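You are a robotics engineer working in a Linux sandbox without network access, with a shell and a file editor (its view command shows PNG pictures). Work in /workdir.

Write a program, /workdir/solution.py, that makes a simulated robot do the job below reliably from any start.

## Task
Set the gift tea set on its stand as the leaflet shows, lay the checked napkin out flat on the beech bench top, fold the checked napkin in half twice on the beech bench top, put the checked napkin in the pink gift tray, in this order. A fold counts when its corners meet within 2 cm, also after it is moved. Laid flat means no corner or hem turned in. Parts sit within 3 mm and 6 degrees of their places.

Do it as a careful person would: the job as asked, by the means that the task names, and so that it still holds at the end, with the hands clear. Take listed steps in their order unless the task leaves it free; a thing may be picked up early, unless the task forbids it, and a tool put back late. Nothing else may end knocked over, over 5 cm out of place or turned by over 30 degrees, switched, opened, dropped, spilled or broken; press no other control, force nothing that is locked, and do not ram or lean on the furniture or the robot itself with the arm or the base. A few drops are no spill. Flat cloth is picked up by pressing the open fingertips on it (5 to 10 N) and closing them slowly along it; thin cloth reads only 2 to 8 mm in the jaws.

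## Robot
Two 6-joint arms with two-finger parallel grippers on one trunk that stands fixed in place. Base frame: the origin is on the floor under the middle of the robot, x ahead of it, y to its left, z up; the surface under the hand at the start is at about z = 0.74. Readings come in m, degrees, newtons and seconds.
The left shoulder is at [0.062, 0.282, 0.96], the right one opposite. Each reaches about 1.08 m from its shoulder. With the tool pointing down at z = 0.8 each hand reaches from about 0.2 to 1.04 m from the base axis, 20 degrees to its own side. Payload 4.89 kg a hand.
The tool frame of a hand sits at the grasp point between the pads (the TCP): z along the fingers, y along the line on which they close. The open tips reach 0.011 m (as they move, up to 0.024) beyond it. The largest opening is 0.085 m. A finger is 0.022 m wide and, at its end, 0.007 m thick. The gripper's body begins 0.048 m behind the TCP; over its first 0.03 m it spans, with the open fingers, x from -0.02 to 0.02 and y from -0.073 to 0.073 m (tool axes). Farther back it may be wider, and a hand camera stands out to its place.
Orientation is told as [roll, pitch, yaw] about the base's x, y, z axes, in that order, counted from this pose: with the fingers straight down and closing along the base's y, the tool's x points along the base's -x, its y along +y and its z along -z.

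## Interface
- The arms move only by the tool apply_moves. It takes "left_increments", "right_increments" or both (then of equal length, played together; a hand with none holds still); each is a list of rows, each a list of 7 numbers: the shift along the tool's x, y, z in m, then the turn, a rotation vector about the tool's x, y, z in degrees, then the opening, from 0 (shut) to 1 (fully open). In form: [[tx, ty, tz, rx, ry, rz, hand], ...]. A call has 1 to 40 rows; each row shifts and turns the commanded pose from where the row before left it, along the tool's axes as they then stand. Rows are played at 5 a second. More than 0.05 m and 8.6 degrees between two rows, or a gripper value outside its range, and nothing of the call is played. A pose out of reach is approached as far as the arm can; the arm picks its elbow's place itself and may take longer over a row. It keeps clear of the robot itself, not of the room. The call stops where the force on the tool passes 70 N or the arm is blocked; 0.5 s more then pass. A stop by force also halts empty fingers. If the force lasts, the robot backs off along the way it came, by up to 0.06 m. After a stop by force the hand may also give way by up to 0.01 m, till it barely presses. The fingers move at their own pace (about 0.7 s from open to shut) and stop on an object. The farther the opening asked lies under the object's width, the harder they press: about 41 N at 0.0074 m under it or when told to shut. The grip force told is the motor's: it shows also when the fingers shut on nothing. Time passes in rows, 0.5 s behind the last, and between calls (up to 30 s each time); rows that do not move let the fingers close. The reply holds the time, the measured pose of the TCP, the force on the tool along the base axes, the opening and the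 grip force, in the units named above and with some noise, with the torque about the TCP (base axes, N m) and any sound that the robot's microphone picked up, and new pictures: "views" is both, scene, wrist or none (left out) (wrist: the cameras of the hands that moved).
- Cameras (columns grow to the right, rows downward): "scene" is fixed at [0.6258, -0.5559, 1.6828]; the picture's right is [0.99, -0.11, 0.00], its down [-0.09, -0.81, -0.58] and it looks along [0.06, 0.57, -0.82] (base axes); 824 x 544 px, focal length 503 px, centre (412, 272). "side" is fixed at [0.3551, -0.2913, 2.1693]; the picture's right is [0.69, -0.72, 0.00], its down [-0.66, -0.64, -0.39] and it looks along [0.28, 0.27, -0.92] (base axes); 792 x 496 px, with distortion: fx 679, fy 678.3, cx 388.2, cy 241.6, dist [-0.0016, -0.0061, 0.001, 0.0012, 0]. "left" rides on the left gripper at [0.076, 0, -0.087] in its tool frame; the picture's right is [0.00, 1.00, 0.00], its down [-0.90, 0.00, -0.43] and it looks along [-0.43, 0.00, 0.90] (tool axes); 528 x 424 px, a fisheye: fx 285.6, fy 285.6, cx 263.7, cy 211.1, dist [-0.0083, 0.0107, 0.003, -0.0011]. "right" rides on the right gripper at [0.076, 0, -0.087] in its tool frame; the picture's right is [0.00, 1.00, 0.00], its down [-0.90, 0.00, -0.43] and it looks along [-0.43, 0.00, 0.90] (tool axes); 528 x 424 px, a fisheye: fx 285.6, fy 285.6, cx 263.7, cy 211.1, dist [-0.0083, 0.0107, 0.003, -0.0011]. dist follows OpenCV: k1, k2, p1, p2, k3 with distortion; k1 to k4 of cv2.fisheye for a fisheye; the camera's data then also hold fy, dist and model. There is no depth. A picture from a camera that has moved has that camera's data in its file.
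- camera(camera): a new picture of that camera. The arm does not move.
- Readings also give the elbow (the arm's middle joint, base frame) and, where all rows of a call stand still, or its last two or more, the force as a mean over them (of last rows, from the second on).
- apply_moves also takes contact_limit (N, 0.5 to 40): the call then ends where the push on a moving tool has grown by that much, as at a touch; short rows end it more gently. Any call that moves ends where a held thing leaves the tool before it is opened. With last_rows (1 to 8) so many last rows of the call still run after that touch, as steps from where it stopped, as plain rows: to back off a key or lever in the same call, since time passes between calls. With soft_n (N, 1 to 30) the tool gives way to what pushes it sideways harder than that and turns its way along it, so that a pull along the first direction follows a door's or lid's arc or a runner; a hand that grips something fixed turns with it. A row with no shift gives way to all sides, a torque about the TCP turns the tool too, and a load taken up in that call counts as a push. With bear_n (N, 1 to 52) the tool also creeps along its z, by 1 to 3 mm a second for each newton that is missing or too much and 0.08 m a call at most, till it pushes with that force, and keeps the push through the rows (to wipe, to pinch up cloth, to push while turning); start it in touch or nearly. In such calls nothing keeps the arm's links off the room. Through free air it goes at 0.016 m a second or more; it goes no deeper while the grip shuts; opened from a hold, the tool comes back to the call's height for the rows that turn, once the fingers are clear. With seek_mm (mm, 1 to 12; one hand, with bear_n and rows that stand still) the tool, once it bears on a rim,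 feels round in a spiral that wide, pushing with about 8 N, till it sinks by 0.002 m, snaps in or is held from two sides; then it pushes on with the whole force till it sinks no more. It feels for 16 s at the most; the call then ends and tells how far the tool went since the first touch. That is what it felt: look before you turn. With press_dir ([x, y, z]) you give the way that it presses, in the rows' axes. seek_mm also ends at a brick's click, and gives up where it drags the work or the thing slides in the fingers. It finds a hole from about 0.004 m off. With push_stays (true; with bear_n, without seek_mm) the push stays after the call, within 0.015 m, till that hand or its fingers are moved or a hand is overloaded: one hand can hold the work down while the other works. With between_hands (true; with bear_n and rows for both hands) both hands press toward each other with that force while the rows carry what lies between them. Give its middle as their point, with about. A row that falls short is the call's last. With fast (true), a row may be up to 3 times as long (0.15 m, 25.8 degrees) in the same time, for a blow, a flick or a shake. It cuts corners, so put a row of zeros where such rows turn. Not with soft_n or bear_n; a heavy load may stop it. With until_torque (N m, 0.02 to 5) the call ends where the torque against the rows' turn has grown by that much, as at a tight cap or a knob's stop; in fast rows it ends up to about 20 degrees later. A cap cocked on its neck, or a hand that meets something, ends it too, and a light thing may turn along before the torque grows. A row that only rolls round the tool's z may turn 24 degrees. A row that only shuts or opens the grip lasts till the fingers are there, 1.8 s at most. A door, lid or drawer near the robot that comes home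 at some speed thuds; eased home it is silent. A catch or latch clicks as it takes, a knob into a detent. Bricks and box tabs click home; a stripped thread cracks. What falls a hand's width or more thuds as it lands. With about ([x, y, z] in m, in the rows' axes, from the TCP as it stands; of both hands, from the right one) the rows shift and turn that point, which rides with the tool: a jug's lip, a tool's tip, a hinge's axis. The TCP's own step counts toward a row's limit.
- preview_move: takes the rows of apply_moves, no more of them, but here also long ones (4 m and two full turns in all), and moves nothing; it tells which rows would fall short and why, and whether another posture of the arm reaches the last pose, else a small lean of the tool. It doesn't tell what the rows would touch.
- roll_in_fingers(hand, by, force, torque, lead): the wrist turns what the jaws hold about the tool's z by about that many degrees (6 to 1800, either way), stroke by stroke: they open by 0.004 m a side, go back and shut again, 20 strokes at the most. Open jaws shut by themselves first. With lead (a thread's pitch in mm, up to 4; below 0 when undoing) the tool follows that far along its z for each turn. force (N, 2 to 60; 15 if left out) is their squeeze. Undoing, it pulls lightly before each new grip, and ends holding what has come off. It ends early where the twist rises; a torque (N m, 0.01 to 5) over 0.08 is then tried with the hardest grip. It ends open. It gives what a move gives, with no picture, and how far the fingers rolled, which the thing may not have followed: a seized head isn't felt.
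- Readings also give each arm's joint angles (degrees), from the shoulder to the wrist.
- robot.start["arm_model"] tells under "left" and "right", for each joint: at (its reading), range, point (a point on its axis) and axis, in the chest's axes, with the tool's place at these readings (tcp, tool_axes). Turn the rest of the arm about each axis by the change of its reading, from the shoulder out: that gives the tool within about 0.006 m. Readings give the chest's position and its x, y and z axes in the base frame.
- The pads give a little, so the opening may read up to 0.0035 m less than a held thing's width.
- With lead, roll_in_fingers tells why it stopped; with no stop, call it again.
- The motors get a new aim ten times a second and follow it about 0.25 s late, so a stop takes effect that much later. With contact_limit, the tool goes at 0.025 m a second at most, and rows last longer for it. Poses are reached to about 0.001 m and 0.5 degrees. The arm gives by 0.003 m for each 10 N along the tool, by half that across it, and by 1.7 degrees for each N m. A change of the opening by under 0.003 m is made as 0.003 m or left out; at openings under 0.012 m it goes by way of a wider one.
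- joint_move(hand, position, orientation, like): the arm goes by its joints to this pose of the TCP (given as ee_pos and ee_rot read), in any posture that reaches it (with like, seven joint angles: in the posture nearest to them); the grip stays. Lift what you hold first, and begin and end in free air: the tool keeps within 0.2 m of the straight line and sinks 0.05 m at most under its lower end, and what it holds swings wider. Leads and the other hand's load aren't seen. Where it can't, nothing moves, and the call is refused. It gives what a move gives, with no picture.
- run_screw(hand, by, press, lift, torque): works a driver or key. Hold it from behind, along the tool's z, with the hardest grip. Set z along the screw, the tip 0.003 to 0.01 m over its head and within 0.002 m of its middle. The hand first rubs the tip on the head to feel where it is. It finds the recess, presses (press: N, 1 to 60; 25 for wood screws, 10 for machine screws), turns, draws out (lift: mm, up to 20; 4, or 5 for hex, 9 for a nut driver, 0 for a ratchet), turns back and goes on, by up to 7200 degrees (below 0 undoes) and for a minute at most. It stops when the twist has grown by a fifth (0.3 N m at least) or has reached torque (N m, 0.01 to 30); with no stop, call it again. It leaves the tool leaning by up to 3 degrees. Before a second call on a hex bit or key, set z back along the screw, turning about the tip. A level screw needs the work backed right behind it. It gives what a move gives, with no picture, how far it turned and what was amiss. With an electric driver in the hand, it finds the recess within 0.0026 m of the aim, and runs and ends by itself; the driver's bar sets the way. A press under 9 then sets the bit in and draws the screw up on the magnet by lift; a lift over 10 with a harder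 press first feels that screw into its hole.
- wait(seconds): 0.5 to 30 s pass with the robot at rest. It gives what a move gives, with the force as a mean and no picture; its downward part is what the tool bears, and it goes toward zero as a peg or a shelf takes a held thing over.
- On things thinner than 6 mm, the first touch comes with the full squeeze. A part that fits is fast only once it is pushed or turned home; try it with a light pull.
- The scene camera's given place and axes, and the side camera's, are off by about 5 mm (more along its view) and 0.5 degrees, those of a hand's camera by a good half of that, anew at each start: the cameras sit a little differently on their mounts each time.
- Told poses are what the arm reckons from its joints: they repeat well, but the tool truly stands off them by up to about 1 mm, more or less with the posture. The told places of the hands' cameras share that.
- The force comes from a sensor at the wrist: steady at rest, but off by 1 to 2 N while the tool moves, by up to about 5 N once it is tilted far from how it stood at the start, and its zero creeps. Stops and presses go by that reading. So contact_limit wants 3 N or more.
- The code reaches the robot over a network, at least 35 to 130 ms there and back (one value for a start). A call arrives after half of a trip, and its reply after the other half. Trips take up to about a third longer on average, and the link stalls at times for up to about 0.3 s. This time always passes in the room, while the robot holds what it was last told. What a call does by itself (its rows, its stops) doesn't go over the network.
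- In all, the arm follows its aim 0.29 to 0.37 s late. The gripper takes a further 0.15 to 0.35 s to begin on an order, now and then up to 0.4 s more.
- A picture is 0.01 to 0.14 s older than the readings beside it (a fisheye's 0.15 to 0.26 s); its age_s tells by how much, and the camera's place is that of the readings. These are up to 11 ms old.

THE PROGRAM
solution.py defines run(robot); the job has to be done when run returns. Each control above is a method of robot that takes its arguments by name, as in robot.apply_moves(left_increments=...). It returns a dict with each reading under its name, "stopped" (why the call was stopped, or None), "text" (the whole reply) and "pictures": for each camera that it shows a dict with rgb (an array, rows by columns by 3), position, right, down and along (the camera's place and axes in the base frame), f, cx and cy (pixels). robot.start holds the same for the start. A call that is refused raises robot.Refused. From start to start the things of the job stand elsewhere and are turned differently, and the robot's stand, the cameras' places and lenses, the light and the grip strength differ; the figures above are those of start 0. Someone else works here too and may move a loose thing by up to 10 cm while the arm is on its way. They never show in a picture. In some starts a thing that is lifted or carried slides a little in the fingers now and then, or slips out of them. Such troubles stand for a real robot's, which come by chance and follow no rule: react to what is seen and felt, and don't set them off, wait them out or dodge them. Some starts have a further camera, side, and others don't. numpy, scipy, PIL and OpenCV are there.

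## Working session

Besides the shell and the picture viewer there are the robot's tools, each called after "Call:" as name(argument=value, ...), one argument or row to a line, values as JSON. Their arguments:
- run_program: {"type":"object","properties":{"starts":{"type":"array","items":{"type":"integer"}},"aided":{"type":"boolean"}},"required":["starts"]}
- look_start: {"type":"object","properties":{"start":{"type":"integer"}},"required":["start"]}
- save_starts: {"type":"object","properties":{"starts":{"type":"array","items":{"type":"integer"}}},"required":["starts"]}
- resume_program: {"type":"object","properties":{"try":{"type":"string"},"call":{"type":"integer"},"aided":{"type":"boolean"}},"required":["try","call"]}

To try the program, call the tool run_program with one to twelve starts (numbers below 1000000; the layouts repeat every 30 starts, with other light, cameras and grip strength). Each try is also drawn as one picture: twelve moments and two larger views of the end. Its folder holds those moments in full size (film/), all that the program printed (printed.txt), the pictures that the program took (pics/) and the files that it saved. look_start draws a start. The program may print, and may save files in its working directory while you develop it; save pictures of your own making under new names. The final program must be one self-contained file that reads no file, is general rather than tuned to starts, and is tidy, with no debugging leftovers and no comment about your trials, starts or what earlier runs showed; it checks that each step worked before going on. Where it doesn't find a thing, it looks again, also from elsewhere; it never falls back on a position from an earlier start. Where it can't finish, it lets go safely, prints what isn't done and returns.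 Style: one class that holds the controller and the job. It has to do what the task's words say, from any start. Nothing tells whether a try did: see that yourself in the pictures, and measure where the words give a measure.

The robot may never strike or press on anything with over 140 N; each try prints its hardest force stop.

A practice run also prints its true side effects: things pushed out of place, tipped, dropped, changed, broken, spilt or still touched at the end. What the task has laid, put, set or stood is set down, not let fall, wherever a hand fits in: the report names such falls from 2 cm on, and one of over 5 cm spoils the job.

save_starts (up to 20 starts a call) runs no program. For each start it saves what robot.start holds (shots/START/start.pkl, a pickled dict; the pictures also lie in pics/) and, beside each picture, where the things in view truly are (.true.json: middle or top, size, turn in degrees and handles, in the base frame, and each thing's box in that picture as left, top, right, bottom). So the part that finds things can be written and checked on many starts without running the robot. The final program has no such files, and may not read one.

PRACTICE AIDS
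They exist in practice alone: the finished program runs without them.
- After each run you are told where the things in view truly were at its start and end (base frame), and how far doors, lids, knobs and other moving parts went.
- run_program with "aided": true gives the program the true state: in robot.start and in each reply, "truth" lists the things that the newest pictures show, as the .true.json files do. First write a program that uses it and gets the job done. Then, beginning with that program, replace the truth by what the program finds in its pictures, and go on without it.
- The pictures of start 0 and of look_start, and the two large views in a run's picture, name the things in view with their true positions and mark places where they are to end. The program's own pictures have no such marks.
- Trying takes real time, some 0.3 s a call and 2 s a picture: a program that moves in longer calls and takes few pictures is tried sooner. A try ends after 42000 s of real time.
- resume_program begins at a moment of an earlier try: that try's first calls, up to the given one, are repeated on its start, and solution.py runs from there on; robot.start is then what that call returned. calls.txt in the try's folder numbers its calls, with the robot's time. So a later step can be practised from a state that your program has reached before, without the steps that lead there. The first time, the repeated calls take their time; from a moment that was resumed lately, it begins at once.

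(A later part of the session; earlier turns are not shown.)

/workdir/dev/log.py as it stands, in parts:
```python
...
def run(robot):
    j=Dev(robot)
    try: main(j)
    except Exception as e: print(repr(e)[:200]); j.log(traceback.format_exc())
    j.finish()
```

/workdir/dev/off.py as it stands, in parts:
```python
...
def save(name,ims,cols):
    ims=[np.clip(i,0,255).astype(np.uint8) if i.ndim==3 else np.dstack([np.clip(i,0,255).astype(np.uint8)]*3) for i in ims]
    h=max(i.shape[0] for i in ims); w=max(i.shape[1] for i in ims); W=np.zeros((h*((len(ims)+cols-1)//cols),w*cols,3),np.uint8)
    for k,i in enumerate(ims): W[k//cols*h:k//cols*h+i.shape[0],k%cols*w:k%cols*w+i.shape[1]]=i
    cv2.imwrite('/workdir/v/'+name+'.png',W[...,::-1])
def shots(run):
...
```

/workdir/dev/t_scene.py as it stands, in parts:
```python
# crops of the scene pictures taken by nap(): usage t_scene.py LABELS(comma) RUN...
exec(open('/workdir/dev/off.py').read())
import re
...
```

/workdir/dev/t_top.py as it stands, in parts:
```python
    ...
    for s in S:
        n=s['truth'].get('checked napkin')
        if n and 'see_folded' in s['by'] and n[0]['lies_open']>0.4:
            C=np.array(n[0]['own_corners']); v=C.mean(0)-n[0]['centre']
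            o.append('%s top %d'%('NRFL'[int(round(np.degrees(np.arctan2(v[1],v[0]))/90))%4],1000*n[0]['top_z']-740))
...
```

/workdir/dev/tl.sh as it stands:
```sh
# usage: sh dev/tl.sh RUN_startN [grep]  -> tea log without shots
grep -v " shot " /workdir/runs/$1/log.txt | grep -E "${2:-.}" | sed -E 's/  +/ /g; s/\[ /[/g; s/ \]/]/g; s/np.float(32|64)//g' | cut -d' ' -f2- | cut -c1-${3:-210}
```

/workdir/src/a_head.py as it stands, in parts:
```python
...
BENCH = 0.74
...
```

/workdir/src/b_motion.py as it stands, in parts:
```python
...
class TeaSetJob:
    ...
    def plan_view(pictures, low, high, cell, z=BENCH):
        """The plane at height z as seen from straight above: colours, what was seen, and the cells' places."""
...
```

```bash
cd /workdir && for s in 28 22; do echo == $s; sed -n '/NAP flat/q;p' runs/046_start$s/log.txt | grep -E "area|pair|draw|second|TROUBLE|gap|shot .* look/see_napkin/lay_out" | sed -E 's/  +/ /g; s/\[ /[/g; s/ \]/]/g; s/np.float(32|64)//g; s/shot ([0-9]+) (left|right) look\/see_napkin\/lay_out/S\1/; s/(gap 0\.[0-9]{3})[0-9]* \[[^]]*\]/\1/' | cut -d' ' -f3- | cut -c1-135; done
```

```text
== 28
S6 ([[467, -111, 2], [541, -181, 2], [617, -102, 1], [444, -4, 1]], 0.28)
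area 0.271 (([0.0188, 0.0225, 0.0364, 0.0293]), 0.0077, ([0.1501, 0.2432, 0.169 , 0.1269]))
draw [0.6139 -0.1012 0.742] 0.18049717338006938 False 90
shot 7 right pinch/draw_out/lay_out ([[467, -111, 2], [541, -181, 2], [617, -102, 1], [444, -4, 1]], 0.28)
shot 8 left look/see_napkin/spread_by_second ([[460, 39, 4], [452, -77, 1], [487, -270, 15], [475, -111, 2]], 0.36)
second -0.046190421855676934 [0.4617 0.0391 0.742] 0.3622526321817553
shot 9 left pinch/spread_by_second/lay_out ([[460, 39, 4], [452, -77, 1], [487, -270, 15], [475, -111, 2]], 0.36)
gap 0.27 [0.15 0.05 0.05 0.2 0.3 0.3 0.1] (45, 35, 45, 45) {'left': -1.0, 'right': 1.0}
S10 ([[672, -19, 33], [449, -118, 1], [664, -295, 1], [454, -140, 1]], 0.43)
area 0.402 (([0.0124, 0.0237, 0.0043, 0.0124]), 0.1095, ([0.2092, 0.1186, 0.2041, 0.3082]))
draw [0.4509 -0.1189 0.742] 0.16164893692957902 True 90
shot 11 right pinch/draw_out/lay_out ([[672, -19, 33], [449, -118, 1], [664, -295, 1], [454, -140, 1]], 0.43)
shot 12 left look/see_napkin/spread_by_second ([[488, -92, 30], [486, -273, 19], [694, -213, 1], [497, -276, 9]], 0.32)
second -1.821812330598878 [0.6871 -0.1918 0.742] -0.7532267670175514
shot 13 left pinch/spread_by_second/lay_out ([[488, -92, 30], [486, -273, 19], [694, -213, 1], [497, -276, 9]], 0.32)
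gap 0.234 (45, 35, 45, 45) {'left': -1.0, 'right': 1.0}
S14 ([[414, -259, 13], [668, -258, 1], [657, -18, 15], [669, -244, 1]], 0.43)
area 0.411 (([0.0116, 0.0102, 0.0023, 0.0136]), 0.0927, ([0.3726, 0.2346, 0.0393, 0.2373]))
draw [0.6898 -0.0442 0.742] -0.7301218488629337 True 90
shot 15 right pinch/draw_out/lay_out ([[414, -259, 13], [668, -258, 1], [657, -18, 15], [669, -244, 1]], 0.43)
shot 16 left look/see_napkin/spread_by_second ([[419, -285, 13], [651, -202, 1], [556, -297, 44], [626, -204, 1]], 0.23)
TROUBLE no second corner is in reach None t_elbow: [0.2241, -0.41, 1.352]left joints allow a turn about the tool's z of: [210.0, -140.0
S17 ([[419, -285, 13], [652, -202, 1], [555, -312, 16], [626, -204, 1]], 0.24)
area 0.229 (([0.0075, 0.0079, 0.0027, 0.0643]), 0.0745, ([0.1663, 0.1193, 0.1968, 0.1991]))
draw [0.563 -0.1574 0.742] -0.7699525326842229 False 90
shot 18 right pinch/draw_out/lay_out ([[419, -285, 13], [652, -202, 1], [555, -312, 16], [626, -204, 1]], 0.24)
shot 19 left look/see_napkin/spread_by_second ([[465, -102, 10], [505, -154, 0], [506, -269, 3], [514, -198, 1]], 0.24)
second -2.199982280185042 [0.4652 -0.1018 0.742] -0.7416529637552594
shot 20 left pinch/spread_by_second/lay_out ([[465, -102, 10], [505, -154, 0], [506, -269, 3], [514, -198, 1]], 0.24)
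gap 0.200 (45, 35, 45, 45) {'left': 1.0, 'right': 1.0}
S21 ([[700, -29, 5], [520, -193, 1], [548, -231, 12], [541, -202, 4]], 0.39)
area 0.374 (([0.0042, 0.0208, 0.0829, 0.0018]), 0.0806, ([0.2633, 0.2411, 0.1898, 0.1803]))
draw [0.697 -0.0286 0.742] -0.734450866174073 True 90
shot 22 right pinch/draw_out/lay_out ([[700, -29, 5], [520, -193, 1], [548, -231, 12], [541, -202, 4]], 0.39)
shot 23 left look/see_napkin/spread_by_second ([[540, -284, 31], [491, -218, 1], [535, -243, 0], [513, -216, 1]], 0.25)
TROUBLE no second corner is in reach None t_elbow: [0.223, -0.409, 1.353]left joints allow a turn about the tool's z of: [130.0, -220.0
S24 ([[529, -290, 25], [491, -218, 1], [535, -244, 1], [513, -216, 2]], 0.26)
area 0.252 (([0.0098, 0.0338, 0.003 , 0.0366]), 0.01, ([0.138 , 0.1632, 0.1519, 0.2004]))
draw [0.5811 -0.3159 0.742] 0.19017458229913134 False 90
shot 25 right pinch/draw_out/lay_out ([[529, -290, 25], [491, -218, 1], [535, -244, 1], [513, -216, 2]], 0.26)
shot 26 left look/see_napkin/spread_by_second ([[557, -30, 0], [500, -171, 1], [491, -301, 1], [502, -158, 6]], 0.28)
second -1.4109968878303398 [0.5848 -0.017 0.742] -0.7226864715922139
shot 27 left pinch/spread_by_second/lay_out ([[557, -30, 0], [500, -171, 1], [491, -301, 1], [502, -158, 6]], 0.28)
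gap 0.27 [0.15 0.5 0.5 0.45 0.25 0.5 0.9] (45, 35, 45, 45) {'left': 1.0, 'right': 1.0}
S28 ([[657, 16, 1], [565, -189, 1], [602, -287, 13], [540, -206, 1]], 0.39)
area 0.382 (([0.0205, 0.0067, 0.0463, 0.042]), 0.0823, ([0.2069, 0.1477, 0.185 , 0.3543]))
draw [0.674 -0.3033 0.742] -0.7199936293360643 True 90
shot 29 right pinch/draw_out/lay_out ([[657, 16, 1], [565, -189, 1], [602, -287, 13], [540, -206, 1]], 0.39)
shot 30 left look/see_napkin/spread_by_second ([[693, -42, 1], [516, -163, 1], [481, -237, 21], [489, -165, 1]], 0.37)
second -1.2111135966732514 [0.6861 -0.0694 0.742] -0.8526373558398066
shot 31 left pinch/spread_by_second/lay_out ([[693, -42, 1], [516, -163, 1], [481, -237, 21], [489, -165, 1]], 0.37)
gap 0.27 [0.35 0.55 0.8 0.65 1.15 0.95 2.] (45, 35, 45, 45) {'left': -1.0, 'right': -1.0}
S32 ([[703, 26, 1], [585, -183, 1], [661, -204, 12], [510, -119, 1]], 0.46)
area 0.447 (([0.0017, 0.0208, 0.0156, 0.0018]), 0.0966, ([0.1267, 0.189 , 0.3221, 0.2217]))
draw [0.7048 0.0278 0.742] -0.7279876583921945 True 90
shot 33 right pinch/draw_out/lay_out ([[703, 26, 1], [585, -183, 1], [661, -204, 12], [510, -119, 1]], 0.46)
shot 34 left look/see_napkin/spread_by_second ([[485, -273, 24], [553, -206, 1], [615, -237, 20], [470, -160, 1]], 0.29)
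TROUBLE no second corner is in reach None elbow: [0.1969, -0.4092, 1.362]left joints allow a turn about the tool's z of: [210.0, -140.0
S35 ([[426, -312, 26], [553, -207, 1], [601, -244, 9], [469, -162, 1]], 0.33)
area 0.318 (([0.0079, 0.0076, 0.0006, 0.0427]), 0.0984, ([0.201 , 0.1944, 0.106 , 0.3028]))
draw [0.4718 -0.123 0.742] -0.724662168424739 False 90
shot 36 right pinch/draw_out/lay_out ([[426, -312, 26], [553, -207, 1], [601, -244, 9], [469, -162, 1]], 0.33)
shot 37 left look/see_napkin/spread_by_second ([[558, -206, 1], [500, -16, 1], [505, -64, 11], [533, -272, 0]], 0.39)
second -1.6297817646972148 [0.4796 -0.0084 0.742] -0.8343791964921872
shot 38 left pinch/spread_by_second/lay_out ([[558, -206, 1], [500, -16, 1], [505, -64, 11], [533, -272, 0]], 0.39)
gap 0.27 [0.35 0.35 0.7 0.6 0.5 0.6 0.6] (45, 35, 45, 45) {'left': 1.0, 'right': 1.0}
S39 ([[490, -180, 1], [658, 15, 19], [512, -65, 1], [630, -276, 19]], 0.48)
area 0.474 (([0.0087, 0.0078, 0.0397, 0.0683]), 0.0988, ([0.1036, 0.2351, 0.4157, 0.2378]))
draw [0.4896 -0.1812 0.742] 0.1614789255905415 True 90
shot 40 right pinch/draw_out/lay_out ([[490, -180, 1], [658, 15, 19], [512, -65, 1], [630, -276, 19]], 0.48)
shot 41 left look/see_napkin/spread_by_second ([[530, -273, 14], [557, -43, 20], [473, -179, 1], [673, -309, 19]], 0.46)
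second -1.6620729737515605 [0.6142 -0.0604 0.742] -0.7819844761559752
shot 42 left pinch/spread_by_second/lay_out ([[530, -273, 14], [557, -43, 20], [473, -179, 1], [673, -309, 19]], 0.46)
gap 0.240 (45, 35, 45, 45) {'left': -1.0, 'right': -1.0}
S43 ([[679, -272, 9], [616, -25, 20], [628, -168, 28], [474, -140, 18]], 0.41)
area 0.399 (([0.0058, 0.0004, 0.0102, 0.1142]), 0.1181, ([0.2423, 0.2372, 0.4029, 0.1386]))
draw [0.6942 -0.0017 0.742] -0.09902705307471982 True 90
shot 44 right pinch/draw_out/lay_out ([[679, -272, 9], [616, -25, 20], [628, -168, 28], [474, -140, 18]], 0.41)
TROUBLE a pinch came up empty None _elbow: [0.341, -0.302, 1.256]right joints allow a turn about the tool's z of: [120.0, -220.0]chest 
S45 ([[683, -267, 9], [612, -24, 17], [629, -162, 27], [477, -136, 17]], 0.41)
area 0.401 (([0.0072, 0.0019, 0.0178, 0.003]), 0.1243, ([0.2496, 0.253 , 0.2458, 0.076]))
draw [0.6824 -0.2677 0.742] -0.7474092877285263 True 90
shot 46 right pinch/draw_out/lay_out ([[683, -267, 9], [612, -24, 17], [629, -162, 27], [477, -136, 17]], 0.41)
shot 47 left look/see_napkin/spread_by_second ([[487, -268, 15], [593, -80, 17], [556, -216, 26], [426, -135, 13]], 0.36)
second -1.3059364054613622 [0.6764 -0.1051 0.742] -0.7269164265674246
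shot 48 left pinch/spread_by_second/lay_out ([[487, -268, 15], [593, -80, 17], [556, -216, 26], [426, -135, 13]], 0.36)
gap 0.262 (45, 35, 45, 45) {'left': -1.0, 'right': 1.0}
== 22
S6 ([[451, -153, 6], [564, -163, 8], [617, -162, 1], [476, -44, 1]], 0.26)
area 0.252 (([0.0115, 0.1026, 0.0071, 0.096]), 0.022, ([0.2898, 0.1753, 0.2195, 0.2489]))
draw [0.6154 -0.1579 0.742] -0.10980047271223814 False 90
shot 7 right pinch/draw_out/lay_out ([[451, -153, 6], [564, -163, 8], [617, -162, 1], [476, -44, 1]], 0.26)
shot 8 left look/see_napkin/spread_by_second ([[410, -31, 1], [481, -127, 1], [441, -267, 23], [538, -53, 1]], 0.29)
second -0.08279451963766496 [0.3702 -0.0371 0.742] 0.3524927664726739
shot 9 left pinch/spread_by_second/lay_out ([[410, -31, 1], [481, -127, 1], [441, -267, 23], [538, -53, 1]], 0.29)
gap 0.27 [0.35 0.5 0.25 0.25 0.05 0.2 0.35] (45, 35, 45, 45) {'left': 1.0, 'right': 1.0}
S10 ([[574, 70, 9], [383, -146, 1], [628, -301, 2], [516, -45, 0]], 0.6)
area 0.58 (([0.0713, 0.0296, 0.0094, 0.2421]), 0.1403, ([0.3836, 0.3155, 0.2331, 0.6732]))
pair 0.7870813748391388 [(([0.3846, -0.1461, 0.742]), 0.27), (([0.626 , -0.2969, 0.742]), -0.01)]
shot 11 left pinch/spread_by_pair/lay_out ([[574, 70, 9], [383, -146, 1], [628, -301, 2], [516, -45, 0]], 0.6)
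shot 12 right pinch/spread_by_pair/lay_out ([[574, 70, 9], [383, -146, 1], [628, -301, 2], [516, -45, 0]], 0.6)
TROUBLE a pinch came up empty None bout the tool's z of: [140.0, -210.0]right joints allow a turn about the tool's z of: [200.0, -140.0
S13 ([[571, 72, 9], [394, -147, 1], [626, -300, 1], [516, -50, 1]], 0.61)
area 0.592 (([0.0699, 0.031 , 0.0281, 1.0506]), 0.0, ([0.3704, 0.3231, 1.4503, 0.9947]))
draw [0.3932 -0.1422 0.742] -0.00031103822995176555 True 90
shot 14 right pinch/draw_out/lay_out ([[571, 72, 9], [394, -147, 1], [626, -300, 1], [516, -50, 1]], 0.61)
shot 15 left look/see_napkin/spread_by_second ([[354, -55, 5], [438, -270, 15], [654, -298, 1], [503, -59, 1]], 0.61)
second -0.056933157720037736 [0.3529 -0.0557 0.742] 0.5093578688065644
shot 16 left pinch/spread_by_second/lay_out ([[353, -55, 5], [438, -270, 15], [654, -298, 1], [503, -59, 1]], 0.61)
gap 0.219 (45, 35, 45, 45) {'left': 1.0, 'right': 1.0}
S17 ([[628, -22, 1], [602, -263, 30], [467, -290, 5], [340, -56, 1]], 0.76)
area 0.741 (([0.0143, 0.0111, 0.0221, 0.0046]), 0.0092, ([0.2982, 0.2447, 0.2526, 0.2546]))
pair 0.8616307944374144 [(([0.6267, -0.0217, 0.742]), 0.0), (([0.3404, -0.0564, 0.742]), 0.33)]
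shot 18 left pinch/spread_by_pair/lay_out ([[628, -22, 1], [602, -263, 30], [467, -290, 5], [340, -56, 1]], 0.76)
shot 19 right pinch/spread_by_pair/lay_out ([[628, -22, 1], [602, -263, 30], [467, -290, 5], [340, -56, 1]], 0.76)
gap 0.262 (45, 35, 45, 45) {'left': -1.0, 'right': 1.0}
S20 ([[630, -5, 15], [352, -20, 5], [350, -296, 1], [621, -263, 13]], 0.98)
area 0.951 (([0.0044, 0.0158, 0.0081, 0.0221]), 0.0054, ([0.2909, 0.2957, 0.2943, 0.2928]))
S21 ([[603, 21, 7], [330, 2, 1], [322, -271, 1], [612, -255, 12]], 0.98)
area 0.953 (([0.0082, 0.0235, 0.0075, 0.0067]), 0.0035, ([0.2945, 0.2959, 0.2927, 0.2928]))
pair 0.7079478734227825 [(([0.6044, 0.0223, 0.742]), -0.02), (([0.6146, -0.2542, 0.742]), 0.11)]
shot 22 left pinch/spread_by_pair/lay_out ([[603, 21, 7], [330, 2, 1], [322, -271, 1], [612, -255, 12]], 0.98)
shot 23 right pinch/spread_by_pair/lay_out ([[603, 21, 7], [330, 2, 1], [322, -271, 1], [612, -255, 12]], 0.98)
gap 0.254 (45, 35, 45, 45) {'left': -1.0, 'right': 1.0}
S24 ([[641, -11, 13], [364, 7, 9], [338, -268, 1], [628, -278, 12]], 0.98)
S25 ([[641, -11, 13], [364, 7, 9], [338, -268, 1], [628, -278, 12]], 0.98)
area 0.953 (([0.0162, 0.0069, 0.0064, 0.0104]), 0.0058, ([0.2956, 0.2937, 0.2904, 0.2942]))
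S26 ([[637, 8, 11], [355, 18, 1], [329, -258, 1], [620, -268, 12]], 0.98)
area 0.958 (([0.0233, 0.0062, 0.0059, 0.0059]), 0.0035, ([0.2982, 0.2922, 0.2918, 0.296]))
pair 0.49776313408393186 [(([0.3314, -0.2542, 0.742]), 0.16), (([0.6207, -0.2664, 0.742]), 0.01)]
shot 27 left pinch/spread_by_pair/lay_out ([[637, 8, 11], [355, 18, 1], [329, -258, 1], [620, -268, 12]], 0.98)
shot 28 right pinch/spread_by_pair/lay_out ([[637, 8, 11], [355, 18, 1], [329, -258, 1], [620, -268, 12]], 0.98)
gap 0.246 (45, 35, 45, 45) {'left': 1.0, 'right': -1.0}
S29 ([[354, -300, 1], [362, -17, 10], [630, -9, 19], [634, -289, 1]], 0.96)
area 0.951 (([0.004 , 0.0198, 0.0061, 0.0137]), 0.0063, ([0.2919, 0.2968, 0.2939, 0.2931]))
S30 ([[343, -286, 1], [341, 4, 1], [625, 7, 2], [630, -276, 1]], 1.0)
area 0.964 (([0.0075, 0.0116, 0.0062, 0.0078]), 0.0016, ([0.2953, 0.2964, 0.2929, 0.2935]))
```

```bash
cd /workdir && cat > dev/t_views.py <<'EOF'
# plan views of chosen shots with true corners: usage t_views.py RUN k k k ...   (RUN may recur)
exec(open('/workdir/dev/off.py').read())
ims=[]
for a in sys.argv[1:]:
    if '_' in a: run=a; j,P=shots(run); j.front=0.2; j.right_edge=-1; continue
    p=P[int(a)]; n=p['truth']['checked napkin'][0]; C=np.array(n['own_corners']); c=(C.max(0)+C.min(0)+2*np.array(n['centre']))/4; h=0.22; cell=0.0012
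    im,_,_=j.plan_view([p],c-h,c+h,cell,BENCH+0.002); im=np.ascontiguousarray(np.clip(im[::-1,::-1]*190/np.percentile(im,90),0,255).astype(np.uint8))
    px=lambda o:(int((c[1]+h-o[1])/cell),int((c[0]+h-o[0])/cell))
    for k,o in enumerate(C): cv2.circle(im,px(o),4,[(255,0,0),(255,255,0),(0,255,0),(255,0,255)][k],1 if o[2]<0.744 else -1)
    cv2.putText(im,run[-7:]+' '+a,(3,15),0,0.5,(255,255,255)); ims.append(im)
save('sc',ims,4)
EOF
python3 dev/t_views.py 046_start28 6 8 10 12 14 17 19 21 24 26 28 32 35 39 43 47
```

```text
(no output)
```

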